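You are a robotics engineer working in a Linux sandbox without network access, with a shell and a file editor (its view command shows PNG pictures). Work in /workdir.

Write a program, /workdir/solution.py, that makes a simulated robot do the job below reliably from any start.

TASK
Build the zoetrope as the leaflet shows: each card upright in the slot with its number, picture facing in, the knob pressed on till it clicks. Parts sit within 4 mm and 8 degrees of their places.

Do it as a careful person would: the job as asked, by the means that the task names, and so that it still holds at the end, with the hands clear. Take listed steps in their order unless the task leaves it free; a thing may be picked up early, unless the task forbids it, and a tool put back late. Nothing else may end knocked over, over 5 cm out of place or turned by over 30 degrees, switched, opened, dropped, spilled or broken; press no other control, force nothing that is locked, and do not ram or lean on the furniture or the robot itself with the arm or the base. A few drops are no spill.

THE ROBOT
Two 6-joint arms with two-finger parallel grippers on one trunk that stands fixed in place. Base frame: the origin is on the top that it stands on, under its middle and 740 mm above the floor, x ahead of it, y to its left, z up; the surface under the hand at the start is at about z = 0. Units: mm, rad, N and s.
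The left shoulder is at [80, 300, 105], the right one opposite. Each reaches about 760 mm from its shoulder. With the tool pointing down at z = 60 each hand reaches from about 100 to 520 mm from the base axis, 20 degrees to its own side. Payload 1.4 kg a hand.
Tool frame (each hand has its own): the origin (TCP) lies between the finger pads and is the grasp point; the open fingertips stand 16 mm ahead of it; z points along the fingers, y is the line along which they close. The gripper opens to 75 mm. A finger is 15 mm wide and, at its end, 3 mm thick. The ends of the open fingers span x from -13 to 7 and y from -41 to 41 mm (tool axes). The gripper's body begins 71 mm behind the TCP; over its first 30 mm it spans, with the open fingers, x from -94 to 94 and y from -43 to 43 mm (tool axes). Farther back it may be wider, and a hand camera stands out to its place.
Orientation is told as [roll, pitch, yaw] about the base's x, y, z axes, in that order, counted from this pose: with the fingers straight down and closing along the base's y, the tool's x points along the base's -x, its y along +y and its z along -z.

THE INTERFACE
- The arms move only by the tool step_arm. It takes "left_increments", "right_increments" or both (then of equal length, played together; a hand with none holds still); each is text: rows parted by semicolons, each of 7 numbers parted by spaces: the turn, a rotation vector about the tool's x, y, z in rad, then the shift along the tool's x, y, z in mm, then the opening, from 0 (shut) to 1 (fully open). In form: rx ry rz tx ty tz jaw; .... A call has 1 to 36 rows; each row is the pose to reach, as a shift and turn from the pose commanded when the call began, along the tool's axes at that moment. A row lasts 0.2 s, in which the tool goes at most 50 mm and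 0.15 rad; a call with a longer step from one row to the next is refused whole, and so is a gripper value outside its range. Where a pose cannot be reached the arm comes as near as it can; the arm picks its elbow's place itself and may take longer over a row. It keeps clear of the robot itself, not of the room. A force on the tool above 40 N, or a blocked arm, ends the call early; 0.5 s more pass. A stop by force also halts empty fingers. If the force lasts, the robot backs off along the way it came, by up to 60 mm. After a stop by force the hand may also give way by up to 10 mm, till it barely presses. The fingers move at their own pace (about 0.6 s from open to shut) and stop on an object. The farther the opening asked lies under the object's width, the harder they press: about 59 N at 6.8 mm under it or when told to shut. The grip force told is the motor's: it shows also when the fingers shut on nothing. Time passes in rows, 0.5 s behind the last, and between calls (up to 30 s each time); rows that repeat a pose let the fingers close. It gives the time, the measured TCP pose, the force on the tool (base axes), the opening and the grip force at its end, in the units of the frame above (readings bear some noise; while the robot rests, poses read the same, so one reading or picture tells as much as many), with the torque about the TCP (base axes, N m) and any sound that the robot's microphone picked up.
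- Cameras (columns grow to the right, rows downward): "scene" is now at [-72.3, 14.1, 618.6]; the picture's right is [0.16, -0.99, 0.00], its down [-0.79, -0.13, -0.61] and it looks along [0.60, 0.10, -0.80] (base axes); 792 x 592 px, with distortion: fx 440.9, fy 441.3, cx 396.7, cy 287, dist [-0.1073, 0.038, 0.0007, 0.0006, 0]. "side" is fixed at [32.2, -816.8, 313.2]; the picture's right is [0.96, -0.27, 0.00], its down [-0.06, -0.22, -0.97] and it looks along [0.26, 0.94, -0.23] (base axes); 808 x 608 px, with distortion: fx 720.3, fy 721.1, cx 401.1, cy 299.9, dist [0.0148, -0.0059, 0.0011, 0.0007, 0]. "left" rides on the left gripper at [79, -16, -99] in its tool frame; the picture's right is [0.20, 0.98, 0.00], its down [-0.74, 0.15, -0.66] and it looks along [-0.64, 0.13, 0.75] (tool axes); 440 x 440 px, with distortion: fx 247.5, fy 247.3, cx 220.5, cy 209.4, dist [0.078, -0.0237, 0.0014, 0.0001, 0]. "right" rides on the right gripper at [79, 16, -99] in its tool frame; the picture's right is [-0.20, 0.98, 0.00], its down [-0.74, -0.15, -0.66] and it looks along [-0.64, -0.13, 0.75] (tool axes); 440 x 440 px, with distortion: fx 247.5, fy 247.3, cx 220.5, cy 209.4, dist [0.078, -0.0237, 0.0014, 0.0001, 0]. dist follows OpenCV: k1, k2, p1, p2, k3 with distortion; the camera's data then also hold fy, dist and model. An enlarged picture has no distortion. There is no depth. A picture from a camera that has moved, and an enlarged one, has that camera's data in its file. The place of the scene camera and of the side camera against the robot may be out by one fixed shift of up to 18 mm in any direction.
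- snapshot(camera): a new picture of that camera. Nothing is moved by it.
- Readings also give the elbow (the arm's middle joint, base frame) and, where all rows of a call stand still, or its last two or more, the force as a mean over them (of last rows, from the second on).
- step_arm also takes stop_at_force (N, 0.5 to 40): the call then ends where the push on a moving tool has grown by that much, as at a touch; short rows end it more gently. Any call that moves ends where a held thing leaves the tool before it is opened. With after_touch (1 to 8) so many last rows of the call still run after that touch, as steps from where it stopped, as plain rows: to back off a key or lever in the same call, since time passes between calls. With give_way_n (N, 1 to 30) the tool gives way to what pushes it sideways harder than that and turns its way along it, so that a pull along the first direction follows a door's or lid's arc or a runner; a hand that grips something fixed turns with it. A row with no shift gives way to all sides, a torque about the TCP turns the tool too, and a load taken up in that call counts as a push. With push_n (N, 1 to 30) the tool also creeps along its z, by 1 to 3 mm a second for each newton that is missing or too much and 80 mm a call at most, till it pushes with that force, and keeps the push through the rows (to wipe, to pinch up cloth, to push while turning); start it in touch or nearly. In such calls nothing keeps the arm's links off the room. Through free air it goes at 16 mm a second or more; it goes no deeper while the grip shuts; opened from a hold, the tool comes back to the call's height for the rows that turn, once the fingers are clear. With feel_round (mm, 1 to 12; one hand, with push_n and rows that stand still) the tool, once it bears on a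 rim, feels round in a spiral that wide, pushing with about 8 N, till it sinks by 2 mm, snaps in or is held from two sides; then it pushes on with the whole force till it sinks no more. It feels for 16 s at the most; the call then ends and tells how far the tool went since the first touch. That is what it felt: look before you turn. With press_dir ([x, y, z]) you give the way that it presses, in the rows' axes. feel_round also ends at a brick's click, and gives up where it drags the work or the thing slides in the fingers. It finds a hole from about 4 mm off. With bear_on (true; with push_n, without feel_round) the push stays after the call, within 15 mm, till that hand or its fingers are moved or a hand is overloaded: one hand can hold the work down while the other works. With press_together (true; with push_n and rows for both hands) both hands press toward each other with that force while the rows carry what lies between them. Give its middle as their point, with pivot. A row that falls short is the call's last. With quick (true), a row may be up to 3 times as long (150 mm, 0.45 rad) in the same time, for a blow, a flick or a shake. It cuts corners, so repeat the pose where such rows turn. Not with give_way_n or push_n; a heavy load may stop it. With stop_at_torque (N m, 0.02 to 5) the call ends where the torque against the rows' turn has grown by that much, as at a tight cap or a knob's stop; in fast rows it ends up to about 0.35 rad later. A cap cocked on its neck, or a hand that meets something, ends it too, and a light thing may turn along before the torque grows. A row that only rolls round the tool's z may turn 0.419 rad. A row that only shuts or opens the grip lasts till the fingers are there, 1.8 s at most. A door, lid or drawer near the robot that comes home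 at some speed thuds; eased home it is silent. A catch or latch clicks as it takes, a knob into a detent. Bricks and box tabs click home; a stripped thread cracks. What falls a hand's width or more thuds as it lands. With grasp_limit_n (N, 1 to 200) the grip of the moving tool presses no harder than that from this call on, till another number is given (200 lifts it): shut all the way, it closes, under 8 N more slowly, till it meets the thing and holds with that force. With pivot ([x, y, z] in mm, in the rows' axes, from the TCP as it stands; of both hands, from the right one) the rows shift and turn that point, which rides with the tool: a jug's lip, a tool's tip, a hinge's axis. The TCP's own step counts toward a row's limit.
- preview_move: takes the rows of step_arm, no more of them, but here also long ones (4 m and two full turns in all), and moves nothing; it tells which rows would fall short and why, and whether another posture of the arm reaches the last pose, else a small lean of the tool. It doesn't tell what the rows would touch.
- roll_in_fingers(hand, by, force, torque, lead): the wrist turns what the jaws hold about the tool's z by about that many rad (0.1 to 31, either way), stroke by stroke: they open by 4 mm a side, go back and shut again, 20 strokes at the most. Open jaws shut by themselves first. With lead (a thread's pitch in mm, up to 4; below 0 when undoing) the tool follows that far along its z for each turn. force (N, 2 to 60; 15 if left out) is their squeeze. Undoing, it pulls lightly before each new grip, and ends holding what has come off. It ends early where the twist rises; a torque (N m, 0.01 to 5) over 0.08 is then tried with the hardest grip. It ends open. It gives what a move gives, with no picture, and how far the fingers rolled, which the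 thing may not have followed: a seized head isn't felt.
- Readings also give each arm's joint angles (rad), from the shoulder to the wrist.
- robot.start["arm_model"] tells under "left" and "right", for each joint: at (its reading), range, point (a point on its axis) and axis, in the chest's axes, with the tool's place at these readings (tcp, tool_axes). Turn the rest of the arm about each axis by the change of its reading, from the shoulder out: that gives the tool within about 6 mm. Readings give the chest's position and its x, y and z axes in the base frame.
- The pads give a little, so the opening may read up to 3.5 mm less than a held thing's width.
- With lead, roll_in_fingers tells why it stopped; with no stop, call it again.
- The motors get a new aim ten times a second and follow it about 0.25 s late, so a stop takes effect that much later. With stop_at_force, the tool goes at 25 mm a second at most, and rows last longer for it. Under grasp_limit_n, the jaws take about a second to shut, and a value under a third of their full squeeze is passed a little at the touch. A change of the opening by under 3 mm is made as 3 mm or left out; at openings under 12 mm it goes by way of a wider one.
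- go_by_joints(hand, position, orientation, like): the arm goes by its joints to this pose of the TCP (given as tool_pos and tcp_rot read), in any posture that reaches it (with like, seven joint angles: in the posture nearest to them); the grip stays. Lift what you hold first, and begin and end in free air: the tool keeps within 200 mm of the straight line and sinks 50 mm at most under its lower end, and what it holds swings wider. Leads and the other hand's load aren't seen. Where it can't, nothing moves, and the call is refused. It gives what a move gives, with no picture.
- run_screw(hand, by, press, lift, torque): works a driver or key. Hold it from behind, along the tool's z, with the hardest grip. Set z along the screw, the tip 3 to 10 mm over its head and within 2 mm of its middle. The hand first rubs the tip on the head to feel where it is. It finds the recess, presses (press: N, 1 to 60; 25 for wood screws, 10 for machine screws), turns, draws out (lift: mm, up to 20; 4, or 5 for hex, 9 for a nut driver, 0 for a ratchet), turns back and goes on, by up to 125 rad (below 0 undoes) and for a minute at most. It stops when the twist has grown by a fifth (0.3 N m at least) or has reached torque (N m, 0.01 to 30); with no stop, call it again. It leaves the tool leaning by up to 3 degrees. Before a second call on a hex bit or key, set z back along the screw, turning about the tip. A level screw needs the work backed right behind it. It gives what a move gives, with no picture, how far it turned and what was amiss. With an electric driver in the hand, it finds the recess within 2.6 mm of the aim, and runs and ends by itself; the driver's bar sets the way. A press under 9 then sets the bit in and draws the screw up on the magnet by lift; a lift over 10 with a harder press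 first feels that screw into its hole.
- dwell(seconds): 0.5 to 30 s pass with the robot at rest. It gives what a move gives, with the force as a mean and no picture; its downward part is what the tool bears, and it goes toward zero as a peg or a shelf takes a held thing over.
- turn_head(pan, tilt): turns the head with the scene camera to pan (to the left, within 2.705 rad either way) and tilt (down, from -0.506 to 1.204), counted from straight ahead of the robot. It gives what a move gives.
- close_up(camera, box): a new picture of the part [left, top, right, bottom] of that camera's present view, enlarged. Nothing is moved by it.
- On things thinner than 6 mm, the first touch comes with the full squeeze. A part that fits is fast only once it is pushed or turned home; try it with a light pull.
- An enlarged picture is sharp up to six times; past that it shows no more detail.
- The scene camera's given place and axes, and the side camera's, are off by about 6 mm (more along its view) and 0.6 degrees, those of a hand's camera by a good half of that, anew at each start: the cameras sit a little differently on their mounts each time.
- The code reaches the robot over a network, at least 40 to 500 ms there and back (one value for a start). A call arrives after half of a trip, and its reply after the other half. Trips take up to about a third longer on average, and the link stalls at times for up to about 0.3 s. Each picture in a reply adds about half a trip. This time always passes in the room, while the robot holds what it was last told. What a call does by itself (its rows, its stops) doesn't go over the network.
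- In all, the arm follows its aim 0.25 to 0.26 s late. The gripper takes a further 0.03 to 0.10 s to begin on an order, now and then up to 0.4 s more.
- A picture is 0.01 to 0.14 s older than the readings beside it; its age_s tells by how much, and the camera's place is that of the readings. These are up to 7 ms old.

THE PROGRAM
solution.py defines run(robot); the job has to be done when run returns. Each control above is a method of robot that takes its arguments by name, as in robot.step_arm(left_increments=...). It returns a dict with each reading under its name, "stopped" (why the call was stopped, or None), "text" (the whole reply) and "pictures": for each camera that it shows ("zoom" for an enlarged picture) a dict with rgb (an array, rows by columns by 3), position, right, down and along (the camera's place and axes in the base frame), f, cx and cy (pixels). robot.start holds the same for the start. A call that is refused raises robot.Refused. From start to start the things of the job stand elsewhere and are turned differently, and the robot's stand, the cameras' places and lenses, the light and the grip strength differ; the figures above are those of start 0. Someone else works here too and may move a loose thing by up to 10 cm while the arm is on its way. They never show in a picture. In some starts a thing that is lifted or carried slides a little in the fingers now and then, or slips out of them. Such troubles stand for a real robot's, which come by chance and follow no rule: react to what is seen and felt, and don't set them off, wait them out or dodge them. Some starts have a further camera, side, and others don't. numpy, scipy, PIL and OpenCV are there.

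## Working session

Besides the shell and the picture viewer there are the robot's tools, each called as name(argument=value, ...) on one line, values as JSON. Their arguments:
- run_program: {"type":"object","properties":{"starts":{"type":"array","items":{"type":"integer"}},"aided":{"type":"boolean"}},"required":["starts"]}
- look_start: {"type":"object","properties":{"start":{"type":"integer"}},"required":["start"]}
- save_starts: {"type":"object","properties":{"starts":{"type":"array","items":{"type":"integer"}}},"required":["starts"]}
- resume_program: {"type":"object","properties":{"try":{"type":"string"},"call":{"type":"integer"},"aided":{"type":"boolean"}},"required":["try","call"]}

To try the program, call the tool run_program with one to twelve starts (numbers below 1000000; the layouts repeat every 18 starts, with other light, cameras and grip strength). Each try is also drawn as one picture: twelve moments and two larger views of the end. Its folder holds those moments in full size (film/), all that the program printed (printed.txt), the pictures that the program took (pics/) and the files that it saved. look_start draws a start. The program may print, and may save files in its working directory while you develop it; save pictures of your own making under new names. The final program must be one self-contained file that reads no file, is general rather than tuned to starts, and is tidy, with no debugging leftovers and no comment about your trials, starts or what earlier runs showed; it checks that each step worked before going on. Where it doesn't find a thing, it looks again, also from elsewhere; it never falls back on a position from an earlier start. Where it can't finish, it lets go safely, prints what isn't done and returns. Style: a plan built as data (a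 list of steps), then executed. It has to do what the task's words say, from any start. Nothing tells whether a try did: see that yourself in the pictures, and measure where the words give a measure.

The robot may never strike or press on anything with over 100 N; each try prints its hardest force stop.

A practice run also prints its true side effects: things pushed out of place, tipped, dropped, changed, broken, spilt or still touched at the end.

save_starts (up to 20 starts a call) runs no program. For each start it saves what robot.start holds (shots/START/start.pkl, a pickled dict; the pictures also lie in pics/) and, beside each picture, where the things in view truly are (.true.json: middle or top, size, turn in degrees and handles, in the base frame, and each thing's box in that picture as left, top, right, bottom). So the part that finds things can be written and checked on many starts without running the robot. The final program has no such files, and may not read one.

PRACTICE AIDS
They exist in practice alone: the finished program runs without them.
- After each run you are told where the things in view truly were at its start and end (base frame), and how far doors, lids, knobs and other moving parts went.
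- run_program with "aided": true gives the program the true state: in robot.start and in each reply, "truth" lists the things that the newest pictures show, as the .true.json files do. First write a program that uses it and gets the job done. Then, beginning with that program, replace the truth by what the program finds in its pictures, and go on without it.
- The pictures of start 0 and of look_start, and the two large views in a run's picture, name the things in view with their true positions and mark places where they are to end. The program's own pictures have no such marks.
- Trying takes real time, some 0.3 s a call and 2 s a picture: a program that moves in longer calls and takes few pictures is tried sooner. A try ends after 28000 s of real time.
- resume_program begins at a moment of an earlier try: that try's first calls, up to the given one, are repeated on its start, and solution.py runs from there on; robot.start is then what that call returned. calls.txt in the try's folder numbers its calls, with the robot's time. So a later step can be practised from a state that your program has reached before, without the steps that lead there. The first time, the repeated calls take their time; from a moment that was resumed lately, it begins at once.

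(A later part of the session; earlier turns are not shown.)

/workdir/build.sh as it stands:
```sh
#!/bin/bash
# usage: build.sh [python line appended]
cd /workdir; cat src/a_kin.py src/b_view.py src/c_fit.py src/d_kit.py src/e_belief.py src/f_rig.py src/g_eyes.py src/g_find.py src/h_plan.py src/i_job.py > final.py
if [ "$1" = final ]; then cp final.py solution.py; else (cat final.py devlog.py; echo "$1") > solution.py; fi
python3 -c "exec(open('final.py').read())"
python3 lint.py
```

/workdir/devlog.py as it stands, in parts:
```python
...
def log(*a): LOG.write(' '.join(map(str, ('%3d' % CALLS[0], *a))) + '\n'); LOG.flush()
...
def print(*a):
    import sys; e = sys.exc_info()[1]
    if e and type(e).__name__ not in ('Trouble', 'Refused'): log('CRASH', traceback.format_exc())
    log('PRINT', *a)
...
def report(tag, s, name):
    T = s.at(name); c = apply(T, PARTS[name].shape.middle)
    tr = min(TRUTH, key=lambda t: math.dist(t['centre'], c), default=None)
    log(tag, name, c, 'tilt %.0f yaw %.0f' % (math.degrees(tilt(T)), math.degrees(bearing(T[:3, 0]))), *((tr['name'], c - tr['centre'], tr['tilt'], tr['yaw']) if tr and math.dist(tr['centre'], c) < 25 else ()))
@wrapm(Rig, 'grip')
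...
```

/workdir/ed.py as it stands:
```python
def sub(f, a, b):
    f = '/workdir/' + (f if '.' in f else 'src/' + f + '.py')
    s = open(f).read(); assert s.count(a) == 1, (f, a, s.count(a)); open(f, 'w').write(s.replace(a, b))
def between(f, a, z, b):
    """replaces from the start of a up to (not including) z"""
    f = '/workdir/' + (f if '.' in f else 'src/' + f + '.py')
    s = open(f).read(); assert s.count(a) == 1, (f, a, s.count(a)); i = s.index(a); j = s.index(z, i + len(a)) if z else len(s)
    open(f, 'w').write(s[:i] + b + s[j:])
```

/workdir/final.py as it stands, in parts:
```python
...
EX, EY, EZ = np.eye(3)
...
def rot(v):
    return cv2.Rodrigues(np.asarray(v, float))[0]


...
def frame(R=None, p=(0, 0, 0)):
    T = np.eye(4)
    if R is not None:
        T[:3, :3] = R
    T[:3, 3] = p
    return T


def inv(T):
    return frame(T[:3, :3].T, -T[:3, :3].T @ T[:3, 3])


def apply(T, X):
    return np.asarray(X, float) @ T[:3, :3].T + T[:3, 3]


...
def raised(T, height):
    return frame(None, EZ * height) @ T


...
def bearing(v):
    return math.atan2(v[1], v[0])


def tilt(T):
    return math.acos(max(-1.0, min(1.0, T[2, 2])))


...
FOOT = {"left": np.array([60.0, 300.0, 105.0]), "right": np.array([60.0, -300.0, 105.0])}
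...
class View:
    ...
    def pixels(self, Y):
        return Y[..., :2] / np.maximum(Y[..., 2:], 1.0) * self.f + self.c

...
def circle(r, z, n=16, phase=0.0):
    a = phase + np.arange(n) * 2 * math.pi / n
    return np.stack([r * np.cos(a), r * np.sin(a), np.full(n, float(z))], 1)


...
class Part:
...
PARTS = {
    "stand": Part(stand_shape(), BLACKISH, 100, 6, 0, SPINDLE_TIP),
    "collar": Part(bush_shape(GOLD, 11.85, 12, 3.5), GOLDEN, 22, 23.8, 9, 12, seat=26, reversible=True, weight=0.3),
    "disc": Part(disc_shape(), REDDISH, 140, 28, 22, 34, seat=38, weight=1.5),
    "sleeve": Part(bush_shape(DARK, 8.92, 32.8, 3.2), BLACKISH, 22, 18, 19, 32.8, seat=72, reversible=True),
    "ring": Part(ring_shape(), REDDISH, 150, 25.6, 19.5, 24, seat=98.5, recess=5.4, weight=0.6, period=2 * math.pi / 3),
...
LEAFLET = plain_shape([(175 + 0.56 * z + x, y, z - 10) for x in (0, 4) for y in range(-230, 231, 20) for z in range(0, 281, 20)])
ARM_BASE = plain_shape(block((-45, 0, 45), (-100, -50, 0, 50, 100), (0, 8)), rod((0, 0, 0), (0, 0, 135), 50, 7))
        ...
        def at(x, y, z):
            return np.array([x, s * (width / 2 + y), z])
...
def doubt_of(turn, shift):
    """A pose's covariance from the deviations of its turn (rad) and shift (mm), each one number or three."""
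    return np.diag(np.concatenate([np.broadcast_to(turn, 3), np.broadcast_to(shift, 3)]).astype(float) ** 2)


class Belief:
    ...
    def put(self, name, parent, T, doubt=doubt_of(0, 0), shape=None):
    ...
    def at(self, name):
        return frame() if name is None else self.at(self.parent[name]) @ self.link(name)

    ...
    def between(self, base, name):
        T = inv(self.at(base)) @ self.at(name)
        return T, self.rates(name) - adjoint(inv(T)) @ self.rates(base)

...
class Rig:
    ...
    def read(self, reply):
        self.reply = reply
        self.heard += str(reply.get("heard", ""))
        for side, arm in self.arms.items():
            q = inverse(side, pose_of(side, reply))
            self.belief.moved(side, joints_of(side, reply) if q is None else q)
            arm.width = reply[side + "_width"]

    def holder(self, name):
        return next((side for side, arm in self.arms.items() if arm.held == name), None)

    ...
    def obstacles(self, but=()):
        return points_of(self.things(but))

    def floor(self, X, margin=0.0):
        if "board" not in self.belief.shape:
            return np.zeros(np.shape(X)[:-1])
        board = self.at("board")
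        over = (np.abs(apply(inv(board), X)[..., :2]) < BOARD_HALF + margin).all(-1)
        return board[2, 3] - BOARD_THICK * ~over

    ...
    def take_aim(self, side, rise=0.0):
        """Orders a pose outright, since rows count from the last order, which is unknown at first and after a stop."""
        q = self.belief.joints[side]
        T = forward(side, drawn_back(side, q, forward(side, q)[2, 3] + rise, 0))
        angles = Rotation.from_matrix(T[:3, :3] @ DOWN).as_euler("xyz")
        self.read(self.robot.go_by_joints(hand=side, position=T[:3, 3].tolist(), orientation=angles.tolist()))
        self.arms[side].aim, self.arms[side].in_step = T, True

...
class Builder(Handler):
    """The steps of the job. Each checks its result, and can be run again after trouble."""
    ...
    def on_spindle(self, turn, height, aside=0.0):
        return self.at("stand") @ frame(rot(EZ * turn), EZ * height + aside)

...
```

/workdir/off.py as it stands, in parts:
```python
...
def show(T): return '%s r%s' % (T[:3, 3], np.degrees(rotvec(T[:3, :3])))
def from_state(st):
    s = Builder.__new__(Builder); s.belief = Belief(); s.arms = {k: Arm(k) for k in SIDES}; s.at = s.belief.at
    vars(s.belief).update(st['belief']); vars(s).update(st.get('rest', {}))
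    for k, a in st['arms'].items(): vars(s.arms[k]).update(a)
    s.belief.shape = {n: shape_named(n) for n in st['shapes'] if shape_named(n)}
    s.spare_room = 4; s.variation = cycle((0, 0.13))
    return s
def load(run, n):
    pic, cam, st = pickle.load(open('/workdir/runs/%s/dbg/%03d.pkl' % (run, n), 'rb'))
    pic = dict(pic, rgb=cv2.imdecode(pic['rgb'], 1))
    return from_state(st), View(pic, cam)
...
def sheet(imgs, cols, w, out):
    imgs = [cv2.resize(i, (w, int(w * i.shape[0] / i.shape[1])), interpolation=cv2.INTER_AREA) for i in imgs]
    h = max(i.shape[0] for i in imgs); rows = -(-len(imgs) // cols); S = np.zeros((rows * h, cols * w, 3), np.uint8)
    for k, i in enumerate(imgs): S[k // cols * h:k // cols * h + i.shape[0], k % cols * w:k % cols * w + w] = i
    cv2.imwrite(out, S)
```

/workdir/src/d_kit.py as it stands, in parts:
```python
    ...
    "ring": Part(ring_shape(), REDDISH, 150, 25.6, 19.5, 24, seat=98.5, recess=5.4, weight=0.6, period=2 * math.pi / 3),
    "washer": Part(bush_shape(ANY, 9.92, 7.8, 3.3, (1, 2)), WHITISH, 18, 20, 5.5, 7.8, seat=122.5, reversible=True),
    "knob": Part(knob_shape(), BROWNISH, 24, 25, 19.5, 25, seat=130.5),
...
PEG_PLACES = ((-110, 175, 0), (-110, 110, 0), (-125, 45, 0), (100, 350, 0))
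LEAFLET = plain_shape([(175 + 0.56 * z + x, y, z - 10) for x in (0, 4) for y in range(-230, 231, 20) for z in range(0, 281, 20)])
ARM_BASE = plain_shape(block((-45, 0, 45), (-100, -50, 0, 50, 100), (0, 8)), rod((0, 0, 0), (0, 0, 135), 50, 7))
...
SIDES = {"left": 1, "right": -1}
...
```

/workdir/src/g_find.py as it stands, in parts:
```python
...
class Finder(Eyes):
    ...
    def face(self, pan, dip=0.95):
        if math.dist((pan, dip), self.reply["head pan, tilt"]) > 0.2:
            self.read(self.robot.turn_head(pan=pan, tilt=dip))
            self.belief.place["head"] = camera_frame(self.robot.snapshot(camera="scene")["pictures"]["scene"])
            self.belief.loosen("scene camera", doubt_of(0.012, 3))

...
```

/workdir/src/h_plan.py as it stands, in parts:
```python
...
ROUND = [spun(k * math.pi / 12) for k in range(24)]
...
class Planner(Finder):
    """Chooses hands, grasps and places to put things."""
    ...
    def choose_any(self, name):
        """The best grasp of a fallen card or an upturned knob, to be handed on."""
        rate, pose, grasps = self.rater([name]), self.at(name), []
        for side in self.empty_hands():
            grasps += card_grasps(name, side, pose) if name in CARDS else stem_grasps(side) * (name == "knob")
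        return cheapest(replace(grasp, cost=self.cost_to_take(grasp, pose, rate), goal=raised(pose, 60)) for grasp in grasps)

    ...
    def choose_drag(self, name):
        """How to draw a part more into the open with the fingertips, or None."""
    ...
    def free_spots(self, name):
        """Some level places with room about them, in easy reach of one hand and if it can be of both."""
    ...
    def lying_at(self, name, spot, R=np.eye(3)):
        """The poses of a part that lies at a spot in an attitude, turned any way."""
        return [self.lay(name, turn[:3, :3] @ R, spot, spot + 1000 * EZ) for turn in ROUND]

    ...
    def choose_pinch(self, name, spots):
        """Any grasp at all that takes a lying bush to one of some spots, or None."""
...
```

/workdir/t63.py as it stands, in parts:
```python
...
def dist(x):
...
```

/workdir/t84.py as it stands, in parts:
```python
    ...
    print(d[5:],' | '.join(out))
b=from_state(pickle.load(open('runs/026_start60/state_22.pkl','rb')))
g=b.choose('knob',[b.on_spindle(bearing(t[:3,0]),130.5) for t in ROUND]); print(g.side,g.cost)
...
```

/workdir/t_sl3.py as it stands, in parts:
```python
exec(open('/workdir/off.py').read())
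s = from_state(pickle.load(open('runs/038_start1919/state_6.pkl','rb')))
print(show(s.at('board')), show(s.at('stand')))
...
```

run_program(starts=[90011])

```text
start 90011: the program ran to its end; ended at 156 s after 102 calls; force stops 0; side effects: none; picture: runs/048_start90011/film.png
truly, at the start (base frame, mm): bearing collar middle [216.0, 221.0, 16.0], turned 16.0 degrees; slotted disc middle [261.0, 432.0, 27.0], turned -144.0 degrees; spacer sleeve middle [550.0, 387.0, 9.0], turned 96.0 degrees; picture card middle [260.0, -105.0, 41.0], turned -90.0 degrees; picture card middle [260.0, -177.0, 41.0], turned -90.0 degrees; picture card middle [260.0, -249.0, 41.0], turned -90.0 degrees; picture card middle [260.0, -321.0, 41.0], turned -90.0 degrees; picture card middle [355.0, -105.0, 41.0], turned -90.0 degrees; picture card middle [355.0, -177.0, 41.0], turned -90.0 degrees; picture card middle [355.0, -249.0, 41.0], turned -90.0 degrees; picture card middle [355.0, -321.0, 41.0], turned -90.0 degrees; picture card middle [450.0, -105.0, 41.0], turned -90.0 degrees; picture card middle [450.0, -177.0, 41.0], turned -90.0 degrees; picture card middle [450.0, -249.0, 41.0], turned -90.0 degrees; picture card middle [450.0, -321.0, 41.0], turned -90.0 degrees; top ring middle [435.0, 220.0, 22.0], turned -90.0 degrees
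truly, at the end (base frame, mm): bearing collar middle [360.0, 30.0, 42.0], turned -1.0 degrees; slotted disc middle [360.0, 30.0, 65.0], turned 105.0 degrees; spacer sleeve middle [550.0, 387.0, 9.0], turned 96.0 degrees; picture card middle [260.0, -105.0, 41.0], turned -90.0 degrees; picture card middle [260.0, -177.0, 41.0], turned -90.0 degrees; picture card middle [260.0, -249.0, 41.0], turned -90.0 degrees; picture card middle [260.0, -321.0, 41.0], turned -90.0 degrees; picture card middle [355.0, -105.0, 41.0], turned -90.0 degrees; picture card middle [355.0, -177.0, 41.0], turned -90.0 degrees; picture card middle [355.0, -249.0, 41.0], turned -90.0 degrees; picture card middle [355.0, -321.0, 41.0], turned -90.0 degrees; picture card middle [450.0, -105.0, 41.0], turned -90.0 degrees; picture card middle [450.0, -177.0, 41.0], turned -90.0 degrees; picture card middle [450.0, -249.0, 41.0], turned -90.0 degrees; picture card middle [450.0, -321.0, 41.0], turned -90.0 degrees; top ring middle [435.0, 220.0, 22.0], turned -90.0 degrees
```

```bash
cd /workdir && cat > t_lf.py <<'E'
exec(open('/workdir/off.py').read())
seen = {}; imgs = []
for f in sorted(glob.glob('runs/0[34]*/state_2.pkl'))[::-1]:
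    n = int(f.split('start')[1].split('/')[0]); seen.setdefault(n % 18, f)
for lay in (9, 2, 14, 11, 17, 3, 10, 0, 6):
    f = seen[lay]; run = f.split('/')[1]
    st = pickle.load(open(f.replace('state_2', 'state_1'),'rb')); s = from_state(st)
    _, view = load(run, st['calls'])
    img = view.rgb[..., ::-1].copy()
    uv = view.pixels(apply(s.belief.between('scene camera', 'leaflet')[0], LEAFLET.cloud))
    img = cv2.resize(img, None, fx=2, fy=2)
    cv2.polylines(img, [cv2.convexHull((2 * uv + .5).astype(np.int32))], True, (0, 255, 0), 1)
    c = 2 * uv.mean(0); img = cv2.getRectSubPix(img, (760, 500), (float(c[0]), float(c[1])))
    cv2.putText(img, '%d: %.0f' % (lay, s.belief.place['leaflet'][1,3]), (10, 30), 0, 1, (0, 0, 255), 2); imgs.append(img)
sheet(imgs, 3, 500, 'v/m.png')
E
python3 t_lf.py
```

```text
(no output)
```

View /workdir/v/m.png

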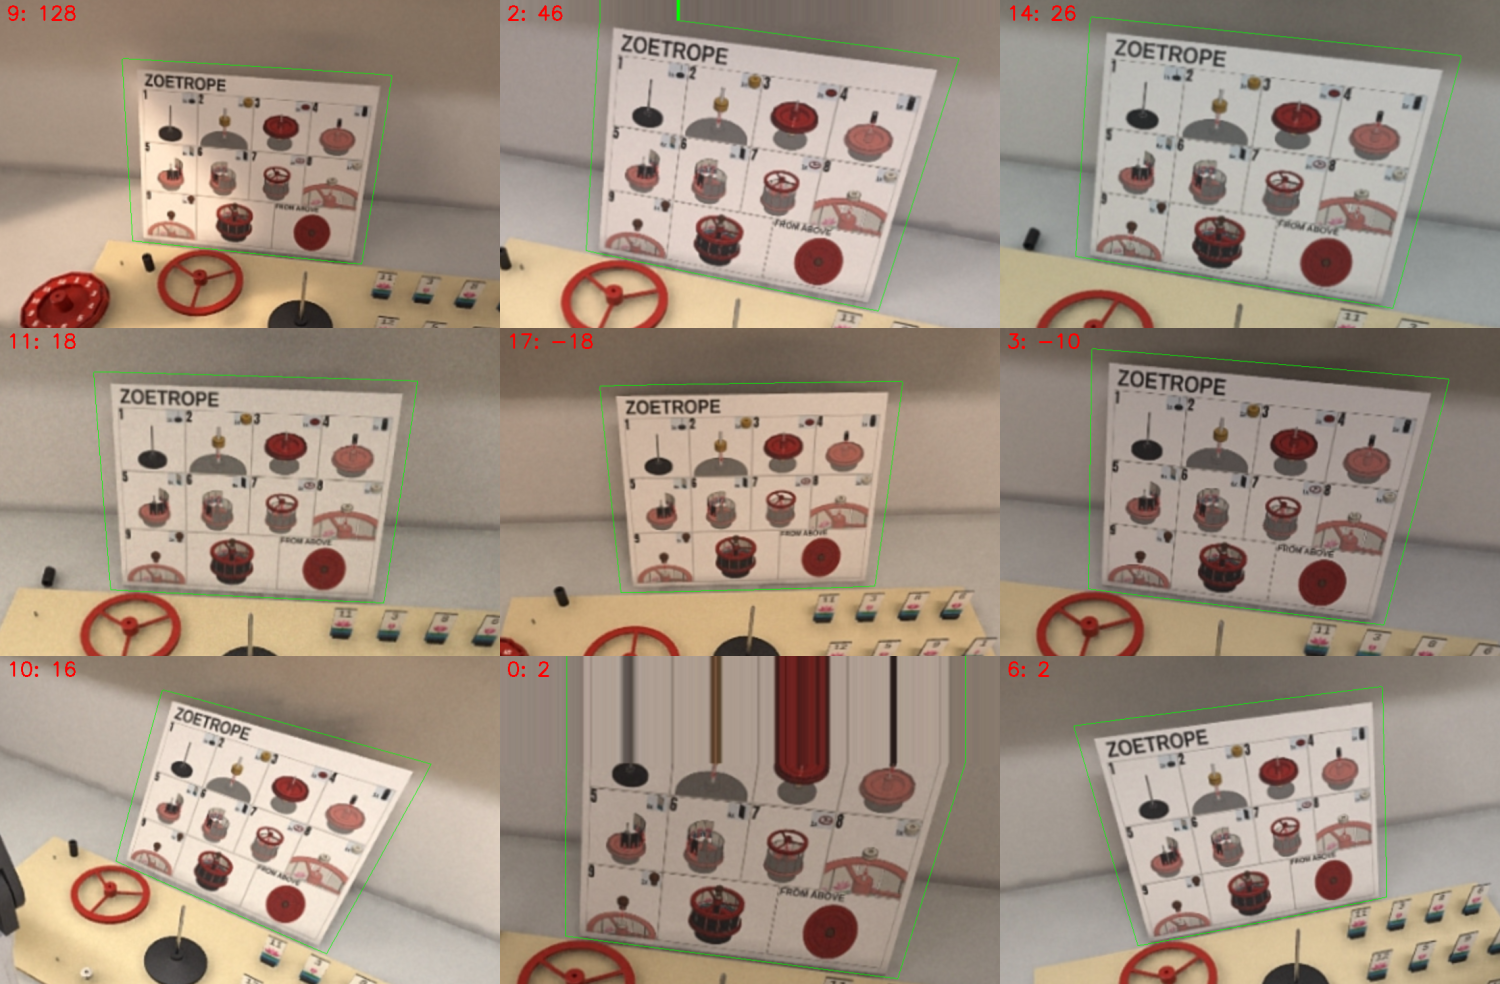

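```bash
cd /workdir && python3 - <<'E'
from ed import sub
sub('src/d_kit.py', 'for y in range(-230, 231, 20)', 'for y in range(-220, 221, 20)')
E
cat >> devlog.py <<'E'
def reaim():
    old = Builder.reorient
    def first(s):
        Builder.reorient = old
        for side in SIDES: s.arms[side].jaw = s.arms[side].width; s.take_aim(side, 20)
        old(s)
    Builder.reorient = first
E
./build.sh "RESUME='/workdir/runs/048_start90011/state_6.pkl'; FIRST=LAST=7; REOR=(7,); reaim()"; python3 t_sl3.py
```

```text
unused: [] lines 2747 longest 152
[352.   30.4   9.5] r[-0.   0.1  0.3] [350.8  30.4   9.6] r[-0.1  0.   0.3]
('left', np.float64(63.73464856246811), np.float64(29.2), np.float64(0.38268343236509017), array([[-0.3,  0.7, -0.6],
       [ 0.9,  0.4,  0. ],
       [ 0.2, -0.5, -0.8]]), array([218.1, -22.1,  18.5])) 0.20792317390441895
None 0.07380247116088867
555 144344...111 444441.....0 0..4........ ............ ............ ......44.... .......4....
580 3XX3XX1..1XX 3443221..112 3444431..001 ....444..... .....444.... .....444.... ......444...
610 XXXXXXXXXXXX 3XX3XX1X.1XX 3X43X21X.1X2 ....3444.00. ....4444.4.. ....44444... ....0.444.40
640 XX4XX2XX.XX2 XX4XX2XX.XX2 .X4XX2XX.XX. ..134444310. ..0144444300 000034444410 000013444431
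Counter({'.': 143, '4': 70, 'X': 52, '1': 22, '0': 21, '3': 18, '2': 10})
```

resume_program(try="047_start90011", call=149)

```text
start 90011: the program ran to its end; ended at 448 s after 136 calls; force stops 0; side effects: none; picture: runs/049_start90011/film.png
truly, at the start (base frame, mm): bearing collar middle [216.0, 221.0, 16.0], turned 16.0 degrees; slotted disc middle [261.0, 432.0, 27.0], turned -144.0 degrees; spacer sleeve middle [550.0, 387.0, 9.0], turned 96.0 degrees; picture card middle [260.0, -105.0, 41.0], turned -90.0 degrees; picture card middle [260.0, -177.0, 41.0], turned -90.0 degrees; picture card middle [260.0, -249.0, 41.0], turned -90.0 degrees; picture card middle [260.0, -321.0, 41.0], turned -90.0 degrees; picture card middle [355.0, -105.0, 41.0], turned -90.0 degrees; picture card middle [355.0, -177.0, 41.0], turned -90.0 degrees; picture card middle [355.0, -249.0, 41.0], turned -90.0 degrees; picture card middle [355.0, -321.0, 41.0], turned -90.0 degrees; picture card middle [450.0, -105.0, 41.0], turned -90.0 degrees; picture card middle [450.0, -177.0, 41.0], turned -90.0 degrees; picture card middle [450.0, -249.0, 41.0], turned -90.0 degrees; picture card middle [450.0, -321.0, 41.0], turned -90.0 degrees; top ring middle [435.0, 220.0, 22.0], turned -90.0 degrees
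truly, at the end (base frame, mm): bearing collar middle [360.0, 30.0, 42.0], turned 94.0 degrees; slotted disc middle [360.0, 30.0, 65.0], turned 120.0 degrees; spacer sleeve middle [360.0, 30.0, 98.0], turned -171.0 degrees; picture card middle [260.0, -105.0, 41.0], turned -90.0 degrees; picture card middle [260.0, -177.0, 41.0], turned -90.0 degrees; picture card middle [260.0, -249.0, 41.0], turned -90.0 degrees; picture card middle [260.0, -321.0, 41.0], turned -90.0 degrees; picture card middle [355.0, -105.0, 41.0], turned -90.0 degrees; picture card middle [355.0, -177.0, 41.0], turned -90.0 degrees; picture card middle [355.0, -249.0, 41.0], turned -90.0 degrees; picture card middle [355.0, -321.0, 41.0], turned -90.0 degrees; picture card middle [450.0, -105.0, 41.0], turned -90.0 degrees; picture card middle [450.0, -177.0, 41.0], turned -90.0 degrees; picture card middle [450.0, -249.0, 41.0], turned -90.0 degrees; picture card middle [450.0, -321.0, 41.0], turned -90.0 degrees; top ring middle [435.0, 220.0, 22.0], turned -90.0 degrees
```

```bash
cd /workdir && grep "FOUND\|PICK\|DRAG\|PRINT\|CLOSER\|PUTDOWN\|REORIENT\| grip\|CRASH\|STOP" runs/049_start90011/log.txt | cut -c1-190
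```

```text
102 REORIENT
125 REORIENTED [351.9  30.8   9.9] r[-0.   0.1  0.5]
125 PICK sleeve left  cost 11.2 lean 105 at [554.6 391.1   8.6] q [ 0.2  0.8  1.   0.9 -0.  -0.1] to [222.8 -17.   18.9] [-1.1  0.4  1.8  0.7  0.   0.1]
128 PRINT put the sleeve on the spindle: the sleeve is not where it was
131 REFOUND left 0.76 sleeve [568.5 294.1   8.5] tilt 90 yaw 129
134 CLOSER True sleeve [568.6 294.3   8.6] tilt 90 yaw 129
134 PICK sleeve left  cost 13.5 lean 112 at [558.4 307.1   8.9] q [ 0.2  0.9  1.   1.1 -0.4  1.6] to [312.5 166.9  18.9] [-0.2  0.3  2.   0.9 -0.4  1.2]
146  grip left 0 -> 17.0 35.6
146 PRINT put the sleeve on the spindle: the sleeve was missed
147  grip left 30.0 -> 30.0 0.0
148 REORIENT
171 REORIENTED [351.9  30.9  10.2] r[-0.   0.1  0.5]
173 REFOUND scene 0.87 sleeve [569.9 296.2   8.9] tilt 90 yaw -75
176 CLOSER True sleeve [570.  296.2   9. ] tilt 90 yaw -75
176 PICK sleeve left  cost 14.9 lean 60 at [565.6 312.1   9.2] q [ 0.2  1.   0.9  1.1 -0.5  1.6] to [350.7  31.2  82.2] [-0.7 -0.2  2.4 -0.2 -0.1 -0. ]
188  grip left 0 -> 17.2 31.7
191 PRINT put the sleeve on the spindle: the left arm has no clear way
192 REORIENT
211 REORIENTED [352.2  31.3  10.6] r[-0.   0.1  0.6]
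229  grip left 30.0 -> 30.0 0.1
```

```bash
cd /workdir && cat >> devlog.py <<'E'
def force_pinch(wanted):
    global pinches_of
    all_pinches, choose, detour = pinches_of, Planner.choose, Planner.detour
    def due(s, name): return wanted and name == 'sleeve' and not s.holder(name) and abs(s.at(name)[2, 2]) < 0.5
    def forced(s, name, goals):
        if not due(s, name): return detour(s, name, goals)
        if s.at(name)[0, 3] > 500: return choose(s, name, s.lying_at(name, s.free_spots(name)[1], s.at(name)[:3, :3])[::2])
        g = s.choose_pinch(name, [p for p in s.free_spots(name) if math.dist(p, s.at(name)[:3, 3]) > 60]); log('FORCED', wanted.pop(0), g and g.width); return g
    pinches_of = lambda *a: [g for g in all_pinches(*a) if not wanted or abs(abs(g.tool[2, 1]) - wanted[0]) < 0.03]
    Planner.choose = lambda s, name, *a, **k: None if due(s, name) else choose(s, name, *a, **k)
    Planner.detour = forced
E
./build.sh "LAST=7; force_pinch([1.0, 0.92, 0.71])"
```

```text
unused: [] lines 2747 longest 152
```

run_program(starts=[90011,90014])

```text
start 90011: the program ran to its end; ended at 305 s after 188 calls; force stops 0; side effects: none; picture: runs/050_start90011/film.png
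truly, at the start (base frame, mm): bearing collar middle [216.0, 221.0, 16.0], turned 16.0 degrees; slotted disc middle [261.0, 432.0, 27.0], turned -144.0 degrees; spacer sleeve middle [550.0, 387.0, 9.0], turned 96.0 degrees; picture card middle [260.0, -105.0, 41.0], turned -90.0 degrees; picture card middle [260.0, -177.0, 41.0], turned -90.0 degrees; picture card middle [260.0, -249.0, 41.0], turned -90.0 degrees; picture card middle [260.0, -321.0, 41.0], turned -90.0 degrees; picture card middle [355.0, -105.0, 41.0], turned -90.0 degrees; picture card middle [355.0, -177.0, 41.0], turned -90.0 degrees; picture card middle [355.0, -249.0, 41.0], turned -90.0 degrees; picture card middle [355.0, -321.0, 41.0], turned -90.0 degrees; picture card middle [450.0, -105.0, 41.0], turned -90.0 degrees; picture card middle [450.0, -177.0, 41.0], turned -90.0 degrees; picture card middle [450.0, -249.0, 41.0], turned -90.0 degrees; picture card middle [450.0, -321.0, 41.0], turned -90.0 degrees; top ring middle [435.0, 220.0, 22.0], turned -90.0 degrees
truly, at the end (base frame, mm): bearing collar middle [360.0, 30.0, 42.0], turned 3.0 degrees; slotted disc middle [360.0, 30.0, 65.0], turned 105.0 degrees; spacer sleeve middle [360.0, 30.0, 98.0], turned 11.0 degrees; picture card middle [260.0, -105.0, 41.0], turned -90.0 degrees; picture card middle [260.0, -177.0, 41.0], turned -90.0 degrees; picture card middle [260.0, -249.0, 41.0], turned -90.0 degrees; picture card middle [260.0, -321.0, 41.0], turned -90.0 degrees; picture card middle [355.0, -105.0, 41.0], turned -90.0 degrees; picture card middle [355.0, -177.0, 41.0], turned -90.0 degrees; picture card middle [355.0, -249.0, 41.0], turned -90.0 degrees; picture card middle [355.0, -321.0, 41.0], turned -90.0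 degrees; picture card middle [450.0, -105.0, 41.0], turned -90.0 degrees; picture card middle [450.0, -177.0, 41.0], turned -90.0 degrees; picture card middle [450.0, -249.0, 41.0], turned -90.0 degrees; picture card middle [450.0, -321.0, 41.0], turned -90.0 degrees; top ring middle [435.0, 220.0, 22.0], turned -90.0 degrees

start 90014: the program ran to its end; ended at 289 s after 184 calls; force stops 0; side effects: none; picture: runs/050_start90014/film.png
truly, at the start (base frame, mm): bearing collar middle [239.0, 237.0, 16.0], turned -25.0 degrees; slotted disc middle [278.0, 433.0, 27.0], turned 117.0 degrees; spacer sleeve middle [546.0, 359.0, 9.0], turned -86.0 degrees; picture card middle [260.0, -105.0, 41.0], turned -90.0 degrees; picture card middle [260.0, -177.0, 41.0], turned -90.0 degrees; picture card middle [260.0, -249.0, 41.0], turned -90.0 degrees; picture card middle [260.0, -321.0, 41.0], turned -90.0 degrees; picture card middle [355.0, -105.0, 41.0], turned -90.0 degrees; picture card middle [355.0, -177.0, 41.0], turned -90.0 degrees; picture card middle [355.0, -249.0, 41.0], turned -90.0 degrees; picture card middle [355.0, -321.0, 41.0], turned -90.0 degrees; picture card middle [450.0, -105.0, 41.0], turned -90.0 degrees; picture card middle [450.0, -177.0, 41.0], turned -90.0 degrees; picture card middle [450.0, -249.0, 41.0], turned -90.0 degrees; picture card middle [450.0, -321.0, 41.0], turned -90.0 degrees; top ring middle [385.0, 210.0, 22.0], turned 78.0 degrees
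truly, at the end (base frame, mm): bearing collar middle [360.0, 30.0, 42.0], turned -57.0 degrees; slotted disc middle [360.0, 30.0, 65.0], turned 19.0 degrees; spacer sleeve middle [360.0, 30.0, 98.0], turned -152.0 degrees; picture card middle [260.0, -105.0, 41.0], turned -90.0 degrees; picture card middle [260.0, -177.0, 41.0], turned -90.0 degrees; picture card middle [260.0, -249.0, 41.0], turned -90.0 degrees; picture card middle [260.0, -321.0, 41.0], turned -90.0 degrees; picture card middle [355.0, -105.0, 41.0], turned -90.0 degrees; picture card middle [355.0, -177.0, 41.0], turned -90.0 degrees; picture card middle [355.0, -249.0, 41.0], turned -90.0 degrees; picture card middle [355.0, -321.0, 41.0], turned -90.0 degrees; picture card middle [450.0, -105.0, 41.0], turned -90.0 degrees; picture card middle [450.0, -177.0, 41.0], turned -90.0 degrees; picture card middle [450.0, -249.0, 41.0], turned -90.0 degrees; picture card middle [450.0, -321.0, 41.0], turned -90.0 degrees; top ring middle [385.0, 210.0, 22.0], turned 78.0 degrees
```

```bash
cd /workdir && for r in runs/050_*; do echo $r; sed -n '/SAVED 6/,$p' $r/log.txt | grep "FORCED\|FOUND\|PICK\|DRAG\|PRINT\|CLOSER\|PUTDOWN\|REORIENT \| grip\|CRASH\|STOP\|in hand" | cut -c1-170; done
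```

```text
runs/050_start90011
 98 PICK sleeve left  cost 11.2 lean 105 at [523.3 386.3   8.6] q [ 0.2  0.8  1.   0.9 -0.  -0.1] to [295.  148.   18.8] [-0.5  0.1  2.1  0.7  0.2  0.6]
103  grip left 0 -> 17.2 32.4
105  in hand [-0.8  0.   0.6] r[-0.2 -0.3 -0.1]
105 PUTDOWN left sleeve [295.  148.   18.8]
110  grip left 30.0 -> 29.8 0.1
112 FORCED 1.0 32.8
112 PICK sleeve left  cost 4.3 lean 90 at [295.  144.   18.6] q [-0.6  0.1  2.1  0.8 -0.2 -0.9] to [216.1 -36.7  18.8] [-1.1  0.4  1.7  0.8 -0.  -0.1]
118  grip left 0 -> 32.4 32.6
120  in hand [-0.   0.8  0.4] r[ 0.  -0.3 -0.2]
120 PUTDOWN left sleeve [216.1 -36.7  18.8]
125  grip left 45.4 -> 45.4 0.1
127 FORCED 0.92 37.2
127 PICK sleeve left  cost 8.2 lean 94 at [216.4 -37.2  18.1] q [-1.1  0.4  1.7  0.8  0.   0.3] to [293.6 148.3  18.2] [-0.5  0.1  2.1  0.7 -0.1 -0.5]
132  grip left 0 -> 35.0 35.7
134  in hand [-0.4  1.8 -0.6] r[-0.2  0.9  0.1]
134 PUTDOWN left sleeve [293.6 148.3  18.2]
139  grip left 48.0 -> 48.1 0.0
141 FORCED 0.71 35.9
141 PICK sleeve left  cost 9.7 lean 107 at [292.3 148.5  18.6] q [-0.5 -0.1  2.3  0.4 -0.1 -0.1] to [215.1 -28.1  18.6] [-1.1  0.2  2.   0.5  0.1  0.2]
147  grip left 0 -> 33.7 36.2
149  in hand [-0.6  0.5  0.3] r[ 2.3  1.4 -0. ]
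149 PUTDOWN left sleeve [215.1 -28.1  18.6]
154  grip left 46.7 -> 46.6 0.0
156 PICK sleeve right  cost 7.9 lean 60 at [216.3 -28.7  20. ] q [ 1.4  0.2  2.2  0.7 -0.5  1.6] to [350.7  29.9  81.8] [ 0.9 -0.   2.2 -0.1 -0.1 -0.1]
168  grip right 0 -> 17.0 32.2
170  in hand [ 1.5 -0.2  1.6] r[-0.4 -0.7  0.6]
184  grip right 30.0 -> 30.0 0.1
runs/050_start90014
 89 PICK sleeve left  cost 12.5 lean 120 at [537.9 355.2   8.5] q [ 0.1  0.6  1.4  0.6 -0.1 -0.1] to [256.2 -35.8  18.5] [-1.   0.3  1.9  0.4 -0.  -0. ]
 95  grip left 0 -> 16.6 32.8
 97  in hand [ 0.3  0.1 -0.7] r[-0.1 -0.2  0.1]
 97 PUTDOWN left sleeve [256.2 -35.8  18.5]
102  grip left 29.6 -> 29.6 0.1
104 FORCED 1.0 32.9
104 PICK sleeve right  cost 5.0 lean 90 at [254.5 -36.5  18.8] q [ 0.9  0.4  1.7  1.   0.  -0.2] to [150.6 -21.4   8.7] [ 1.2  0.3  1.9  0.9  0.  -0.1]
110  grip right 0 -> 32.5 33.3
112  in hand [-0.3  0.6 -0.1] r[ 0.  -0.6  0.2]
112 PUTDOWN right sleeve [150.6 -21.4   8.7]
117  grip right 45.5 -> 45.2 0.1
119 FORCED 0.92 37.2
119 PICK sleeve right  cost 7.9 lean 85 at [151.1 -21.8   9.8] q [1.2 0.1 2.1 0.7 0.1 0.3] to [256.1 -36.   18.6] [0.9 0.2 2.  0.7 0.  0.1]
124  grip right 0 -> 35.4 33.1
126  in hand [-0.3 -0.6  0.3] r[-1.1  1.  -0.2]
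126 PUTDOWN right sleeve [256.1 -36.   18.6]
131  grip right 48.1 -> 48.1 0.1
133 FORCED 0.71 35.9
133 PICK sleeve left  cost 10.3 lean 100 at [256.6 -35.1  18.7] q [-1.   0.6  1.5  1.  -0.2 -0.8] to [324.4 373.3  19.5] [0.4 0.1 2.1 0.8 0.  0.2]
144  grip left 0 -> 33.8 33.4
146  in hand [0.4 0.3 0.2] r[ 1.   0.1 -0.1]
146 PUTDOWN left sleeve [324.4 373.3  19.5]
151  grip left 46.5 -> 46.0 0.0
153 PICK sleeve left  cost 8.2 lean 65 at [324.2 371.8  19.3] q [ 0.6  0.5  1.7  1.3 -0.3  0.6] to [365.6  29.3  81.6] [-0.8 -0.1  2.5 -0.3  0.2  0.1]
161  grip left 0 -> 16.9 32.2
163  in hand [1.8 0.2 1.6] r[-0.1 -0.5 -0.3]
180  grip left 29.9 -> 29.9 0.0
```

```bash
cd /workdir && cp -r src bak/src_050 && cat > t_mc.py <<'E'
exec(open('/workdir/off.py').read())
import collections
half = int(sys.argv[1]); rng = np.random.default_rng(half); seen = {}
for f in sorted(glob.glob('runs/0[34]*/state_22.pkl'))[::-1]:
    n = int(f.split('start')[1].split('/')[0])
    if os.path.exists(f.replace('state_22', 'state_4')): seen.setdefault(n % 18, os.path.dirname(f))
N = collections.Counter()
for lay in sorted(seen)[half::2]:
    for name, k in (('collar', 4), ('disc', 5), ('sleeve', 6), ('ring', 20), ('washer', 21), ('knob', 22)):
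        s = from_state(pickle.load(open('%s/state_%d.pkl' % (seen[lay], k), 'rb')))
        if name not in s.belief.shape: continue
        P0, part = s.at(name), PARTS[name]; others = np.vstack([s.obstacles([name, 'board']), *(apply(frame(None, FOOT[h] * (1, 1, 0)), ARM_BASE.cloud) for h in SIDES), circle(50, 0)])
        tree = cKDTree(others[:, :2]); done = 0
        turns = bearing(s.belief.place["disc"][:3, 0]) + np.arange(3) * part.period if name == "ring" else [bearing(t[:3, 0]) for t in ROUND]
        goals = [s.on_spindle(t, part.seat) for t in turns]
        R0 = P0[:3, :3] if abs(P0[2, 2]) < 0.5 else np.eye(3) if P0[2, 2] > 0 else rot(EX * math.pi)
        for _ in range(200):
            a, r = rng.uniform(0, 6.28), rng.uniform(50, 100)
            p = apply(P0, part.shape.middle) + rot(EZ * a) @ (r, 0, 0)
            T = s.lay(name, rot(EZ * rng.uniform(-0.8, 0.8)) @ R0, p, p + 1000 * EZ); X = apply(T, part.shape.cloud)
            if tree.query(X[:, :2])[0].min() < 8 or tree.query(p[:2])[0] < part.shape.radius * 0.8 or np.ptp(s.floor(X)) > 1: continue
            s.belief.put(name, 'board', inv(s.at('board')) @ T, doubt_of(0.01, 1), part.shape)
            g, how = s.choose(name, goals), 'direct'
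            if not g and name != 'knob' or not g and T[2, 2] > -0.9: g, how = s.detour(name, goals), 'detour'
            if not g: g, how = s.choose_any(name), 'any'
            if not g or g.cost > 27:
                dr = s.choose_drag(name); how = 'drag' if dr else 'awkward' if g else 'NONE'
                print(lay, name, p.round(), 'tilt %.0f' % math.degrees(tilt(T)), how, g and round(g.cost), dr and (dr.goal - T)[:3, 3], flush=True)
            N[name, how] += 1; done += 1
            if done == 12: break
print(sorted(N.items()))
E
(timeout 560 python3 t_mc.py 0 > mc0.txt 2>&1 &  timeout 560 python3 t_mc.py 1 > mc1.txt 2>&1; wait); cat mc0.txt mc1.txt | cut -c1-600
```

```text
0 washer [186. 118.  16.] tilt 0 drag None [17.7 17.7  0. ]
0 washer [173. 120.  16.] tilt 0 drag None [25. -0.  0.]
0 washer [168. 183.  16.] tilt 0 drag None [25. -0.  0.]
0 washer [325. 148.  16.] tilt 0 drag None [ 0. 25.  0.]
0 washer [215.  91.  16.] tilt 0 drag None [-12.5  21.7   0. ]
0 washer [169. 175.  16.] tilt 0 drag None [25. -0.  0.]
0 washer [277. 201.  16.] tilt 0 drag None [25. -0.  0.]
1 washer [310.  71.  16.] tilt 0 drag None [-0. 45.  0.]
1 washer [189.  50.  16.] tilt 0 drag None [17.7 17.7  0. ]
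1 washer [313. 136.  16.] tilt 0 drag None [25.  0.  0.]
1 washer [256.  32.  16.] tilt 0 drag None [-46.  46.   0.]
1 washer [234. 169.  16.] tilt 0 drag None [-0. 25.  0.]
1 washer [268. 169.  16.] tilt 0 drag None [25.  0.  0.]
1 washer [178. 117.  16.] tilt 0 drag None [-24.1   6.5   0. ]
```

```bash
cd /workdir && cat > t_w.py <<'E'
exec(open('/workdir/off.py').read())
for run in ('038_start1818', '038_start2323', '038_start1919', '045_start80020', '042_start50010'):
    s = from_state(pickle.load(open('runs/%s/state_21.pkl' % run, 'rb'))); name = 'washer'; part = PARTS[name]
    P0 = s.at(name); goals = [s.on_spindle(bearing(t[:3, 0]), part.seat) for t in ROUND]
    print(run, show(P0), s.floor(P0[:3, 3]), os.popen('grep "PICK washer" runs/%s/log.txt' % run).read().strip())
    for dz in (0, -0.5, -1, -1.5, -2, -2.5):
        s.belief.put(name, 'board', inv(s.at('board')) @ raised(P0, dz), doubt_of(0.01, 1), part.shape)
        g = s.choose(name, goals); print('  ', dz, 'over floor %.1f' % (P0[2, 3] + dz - s.floor(P0[:3, 3])), g and (g.side, round(g.cost, 1), round(math.degrees(math.pi - tilt(g.tool)))))
E
python3 t_w.py; grep -H "REFOUND.*washer" -A12 runs/0[234]*/log.txt | grep "REFOUND\|PICK\|DRAG\|PRINT" | cut -c1-170 | tail -20
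```

```text
038_start1818 [250.5 142.3  11.9] r[0.1 0.2 0.2] 10.063663105965093 568 PICK washer left  cost 5.8 lean 25 at [250.5 142.3  11.9] q [-0.7 -0.3  2.5  0.5  0.1  0.2] to [358.9  32.2 132.7] [-0.7  0.2  1.5  1.  -0.   0. ]
   0 over floor 1.9 ('left', np.float64(5.8), 25)
   -0.5 over floor 1.4 ('left', np.float64(6.0), 25)
   -1 over floor 0.9 ('left', np.float64(6.8), 20)
   -1.5 over floor 0.4 ('left', np.float64(9.0), 15)
   -2 over floor -0.1 None
   -2.5 over floor -0.6 None
038_start2323 [251.7  90.1  12.4] r[0.  0.1 0.1] 10.569298737618467 516 PICK washer right  cost 5.8 lean 30 at [251.7  90.1  12.4] q [ 1.1  0.4  1.8  0.4 -0.  -0.1] to [359.3 -20.6 133.2] [0.7 0.2 1.6 0.9 0.  0. ]
   0 over floor 1.8 ('right', np.float64(5.8), 30)
   -0.5 over floor 1.3 ('right', np.float64(6.1), 30)
   -1 over floor 0.8 ('right', np.float64(6.7), 20)
   -1.5 over floor 0.3 ('right', np.float64(10.5), 15)
   -2 over floor -0.2 None
   -2.5 over floor -0.7 None
038_start1919 [242.1 143.3  12.4] r[-0.1  0.1  0.5] 11.091527833320626 593 PICK washer left  cost 6.1 lean 25 at [242.1 143.3  12.4] q [-0.7 -0.3  2.5  0.5  0.1  0.2] to [350.8  33.1 133.7] [-0.7  0.2  1.5  0.9 -0.  -0.1]
   0 over floor 1.3 ('left', np.float64(6.1), 25)
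   -0.5 over floor 0.8 ('left', np.float64(6.8), 20)
   -1 over floor 0.3 ('left', np.float64(7.9), 15)
   -1.5 over floor -0.2 None
   -2 over floor -0.7 None
   -2.5 over floor -1.2 None
045_start80020 [251.4 345.2  12.4] r[-0.1  0.  -1.2] 9.881608428413278 609 PICK washer left  cost 5.3 lean 20 at [251.4 345.2  12.4] q [ 0.2 -0.4  2.5  0.7  0.2  0.6] to [357.9 231.2 132.5] [-0.2 -0.   1.7  1.1  0.   0.3]
   0 over floor 2.5 ('left', np.float64(5.3), 20)
   -0.5 over floor 2.0 ('left', np.float64(5.6), 15)
   -1 over floor 1.5 ('left', np.float64(5.8), 15)
   -1.5 over floor 1.0 ('left', np.float64(6.1), 15)
   -2 over floor 0.5 ('left', np.float64(6.3), 15)
   -2.5 over floor 0.0 ('left', np.float64(7.2), 10)
042_start50010 [254.5 -62.9  12.5] r[-0.   0.1 -0.5] 10.065740419638875 583 PICK washer right  cost 4.9 lean 20 at [254.5 -62.9  12.5] q [ 0.9  0.   2.2  0.6  0.  -0.1] to [ 361.7 -173.6  132.6] [0.4 0.  1.7 1.1 0.1 0.1]
   0 over floor 2.4 ('right', np.float64(4.9), 20)
   -0.5 over floor 1.9 ('right', np.float64(5.1), 20)
   -1 over floor 1.4 ('right', np.float64(5.4), 20)
   -1.5 over floor 0.9 ('right', np.float64(5.7), 20)
   -2 over floor 0.4 ('right', np.float64(6.0), 15)
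   -2.5 over floor -0.1 None
```

```bash
cd /workdir && python3 - <<'E'
from ed import sub
sub('src/d_kit.py', 'WHITISH, 18, 20, 5.5, 7.8', 'WHITISH, 18, 20, 6.8, 7.8')
E
./build.sh ""; grep -h "washer" runs/*/printed.txt | grep -v "Not done" | cut -c1-150 | sort | uniq -c; grep -H "PRINT.*washer" runs/*/log.txt | grep -v "Not done" | cut -c1-170 | tail; (timeout 570 python3 t_mc.py 0 > mc0.txt 2>&1 &  timeout 570 python3 t_mc.py 1 > mc1.txt 2>&1; wait); cat mc0.txt mc1.txt | cut -c1-600
```

```text
unused: [] lines 2747 longest 152
      3 put the washer on the spindle: no hand can take the washer as it lies
      1 put the washer on the spindle: the left arm has no clear way
      1 put the washer on the spindle: the left arm stopped: out of reach
      2 put the washer on the spindle: the washer is not at the spindle
      2 put the washer on the spindle: the washer is not to be seen at the spindle
      3 put the washer on the spindle: the washer is not where it was
      6 put the washer on the spindle: the washer is nowhere to be seen
runs/010_start0/log.txt:314 PRINT put the washer on the spindle: the washer is not at the spindle
runs/010_start0/log.txt:351 PRINT put the washer on the spindle: the washer is not where it was
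runs/010_start0/log.txt:360 PRINT put the washer on the spindle: the washer is not where it was
runs/010_start0/log.txt:366 PRINT put the washer on the spindle: no hand can take the washer as it lies
runs/010_start0/log.txt:372 PRINT put the washer on the spindle: no hand can take the washer as it lies
runs/011_start0/log.txt:323 PRINT put the washer on the spindle: the washer is not at the spindle
runs/011_start0/log.txt:330 PRINT put the washer on the spindle: no hand can take the washer as it lies
runs/011_start0/log.txt:337 PRINT put the washer on the spindle: the left arm has no clear way
runs/011_start0/log.txt:342 PRINT put the washer on the spindle: the left arm stopped: out of reach
runs/011_start0/log.txt:348 PRINT put the washer on the spindle: the washer is not where it was
6 knob [  50. -176.   10.] tilt 70 drag None [24.1  6.5 -0. ]
6 knob [  36. -174.   10.] tilt 70 drag None [21.7 12.5 -0. ]
6 knob [ 110. -228.   10.] tilt 70 drag None [45. -0. -0.]
10 collar [190. 357.   6.] tilt 0 drag None [17.7 17.7 -0. ]
10 collar [ 84. 406.   6.] tilt 0 NONE None None
10 washer [188. 279.  16.] tilt 0 drag None [ 6.5 24.1  0. ]
10 knob [ 56. 328.  13.] tilt 180 NONE None None
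12 collar [128. 274.  13.] tilt 0 drag None [45.  0. -0.]
14 collar [185. 322.  16.] tilt 0 drag 133 [25.  0.  0.]
14 collar [192. 275.  16.] tilt 0 drag None [25.  0.  0.]
14 knob [107. 222.  13.] tilt 0 NONE None None
16 collar [60. 44.  6.] tilt 0 drag None [24.1  6.5  0. ]
16 knob [ 35. 130.  10.] tilt 77 drag None [25. -0. -0.]
[(('collar', 'NONE'), 1), (('collar', 'direct'), 102), (('collar', 'drag'), 5), (('disc', 'direct'), 87), (('knob', 'NONE'), 2), (('knob', 'any'), 11), (('knob', 'detour'), 5), (('knob', 'direct'), 86), (('knob', 'drag'), 4), (('ring', 'direct'), 108), (('sleeve', 'detour'), 12), (('sleeve', 'direct'), 96), (('washer', 'direct'), 107), (('washer', 'drag'), 1)]
5 collar [183. 176.  18.] tilt 0 drag None [17.7 17.7  0. ]
7 knob [137. 255.  11.] tilt 0 drag None [25. -0. -0.]
7 knob [134. 364.  11.] tilt 0 drag 32 [25. -0. -0.]
7 knob [125. 257.  11.] tilt 0 NONE None None
7 knob [ 87. 285.  11.] tilt 0 NONE None None
9 collar [196. 282.  16.] tilt 0 drag None [25.  0.  0.]
13 collar [ 9. 69.  6.] tilt 0 drag 35 [22.5 39.  -0. ]
13 knob [ 58. 176.  14.] tilt 0 drag None [-24.1  -6.5   0. ]
13 knob [68. 32. 14.] tilt 0 drag 40 [24.1  6.5  0. ]
[(('collar', 'direct'), 105), (('collar', 'drag'), 3), (('disc', 'direct'), 104), (('knob', 'NONE'), 2), (('knob', 'direct'), 102), (('knob', 'drag'), 4), (('ring', 'direct'), 108), (('sleeve', 'detour'), 11), (('sleeve', 'direct'), 97), (('washer', 'detour'), 2), (('washer', 'direct'), 106)]
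```

```bash
cd /workdir && grep "SAVED 21" runs/038_start1818/log.txt runs/038_start2323/log.txt runs/045_start80020/log.txt; ./build.sh "RESUME='/workdir/runs/038_start1818/state_21.pkl'; FIRST=22; DROPS['washer']=0.05"
```

```text
runs/038_start1818/log.txt:568 SAVED 21 real 1486 sim 657 cpu 76
runs/038_start2323/log.txt:516 SAVED 21 real 1341 sim 600 cpu 61
runs/045_start80020/log.txt:609 SAVED 21 real 1649 sim 972 cpu 88
unused: [] lines 2747 longest 152
```

resume_program(try="038_start1818", call=568)

```text
start 1818: the program ran to its end; ended at 737 s after 66 calls; force stops 0; side effects: none; picture: runs/051_start1818/film.png
truly, at the start (base frame, mm): bearing collar middle [144.0, 96.0, 6.0], turned -127.0 degrees; slotted disc middle [237.0, 359.0, 27.0], turned 148.0 degrees; spacer sleeve middle [509.0, 364.0, 26.0], turned 141.0 degrees; picture card middle [260.0, -105.0, 41.0], turned -90.0 degrees; picture card middle [260.0, -177.0, 41.0], turned -90.0 degrees; picture card middle [260.0, -249.0, 41.0], turned -90.0 degrees; picture card middle [260.0, -321.0, 41.0], turned -90.0 degrees; picture card middle [355.0, -105.0, 41.0], turned -90.0 degrees; picture card middle [355.0, -177.0, 41.0], turned -90.0 degrees; picture card middle [355.0, -249.0, 41.0], turned -90.0 degrees; picture card middle [355.0, -321.0, 41.0], turned -90.0 degrees; picture card middle [450.0, -105.0, 41.0], turned -90.0 degrees; picture card middle [450.0, -177.0, 41.0], turned -90.0 degrees; picture card middle [450.0, -249.0, 41.0], turned -90.0 degrees; picture card middle [450.0, -321.0, 41.0], turned -90.0 degrees; top ring middle [435.0, 220.0, 22.0], turned -90.0 degrees
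truly, at the end (base frame, mm): bearing collar middle [360.0, 30.0, 42.0], turned -165.0 degrees; slotted disc middle [360.0, 30.0, 65.0], turned 140.0 degrees; spacer sleeve middle [360.0, 30.0, 98.0], turned 177.0 degrees; picture card middle [404.0, 82.0, 83.0], turned -40.0 degrees; picture card middle [297.0, 6.0, 83.0], turned 110.0 degrees; picture card middle [412.0, -14.0, 83.0], turned -130.0 degrees; picture card middle [308.0, 74.0, 83.0], turned 50.0 degrees; picture card middle [349.0, -37.0, 83.0], turned 170.0 degrees; picture card middle [337.0, 94.0, 83.0], turned 20.0 degrees; picture card middle [427.0, 18.0, 83.0], turned -100.0 degrees; picture card middle [317.0, -22.0, 83.0], turned 140.0 degrees; picture card middle [384.0, -34.0, 83.0], turned -160.0 degrees; picture card middle [295.0, 41.0, 83.0], turned 80.0 degrees; picture card middle [424.0, 53.0, 83.0], turned -70.0 degrees; picture card middle [372.0, 97.0, 83.0], turned -10.0 degrees; top ring middle [360.0, 30.0, 120.0], turned -100.0 degrees
```

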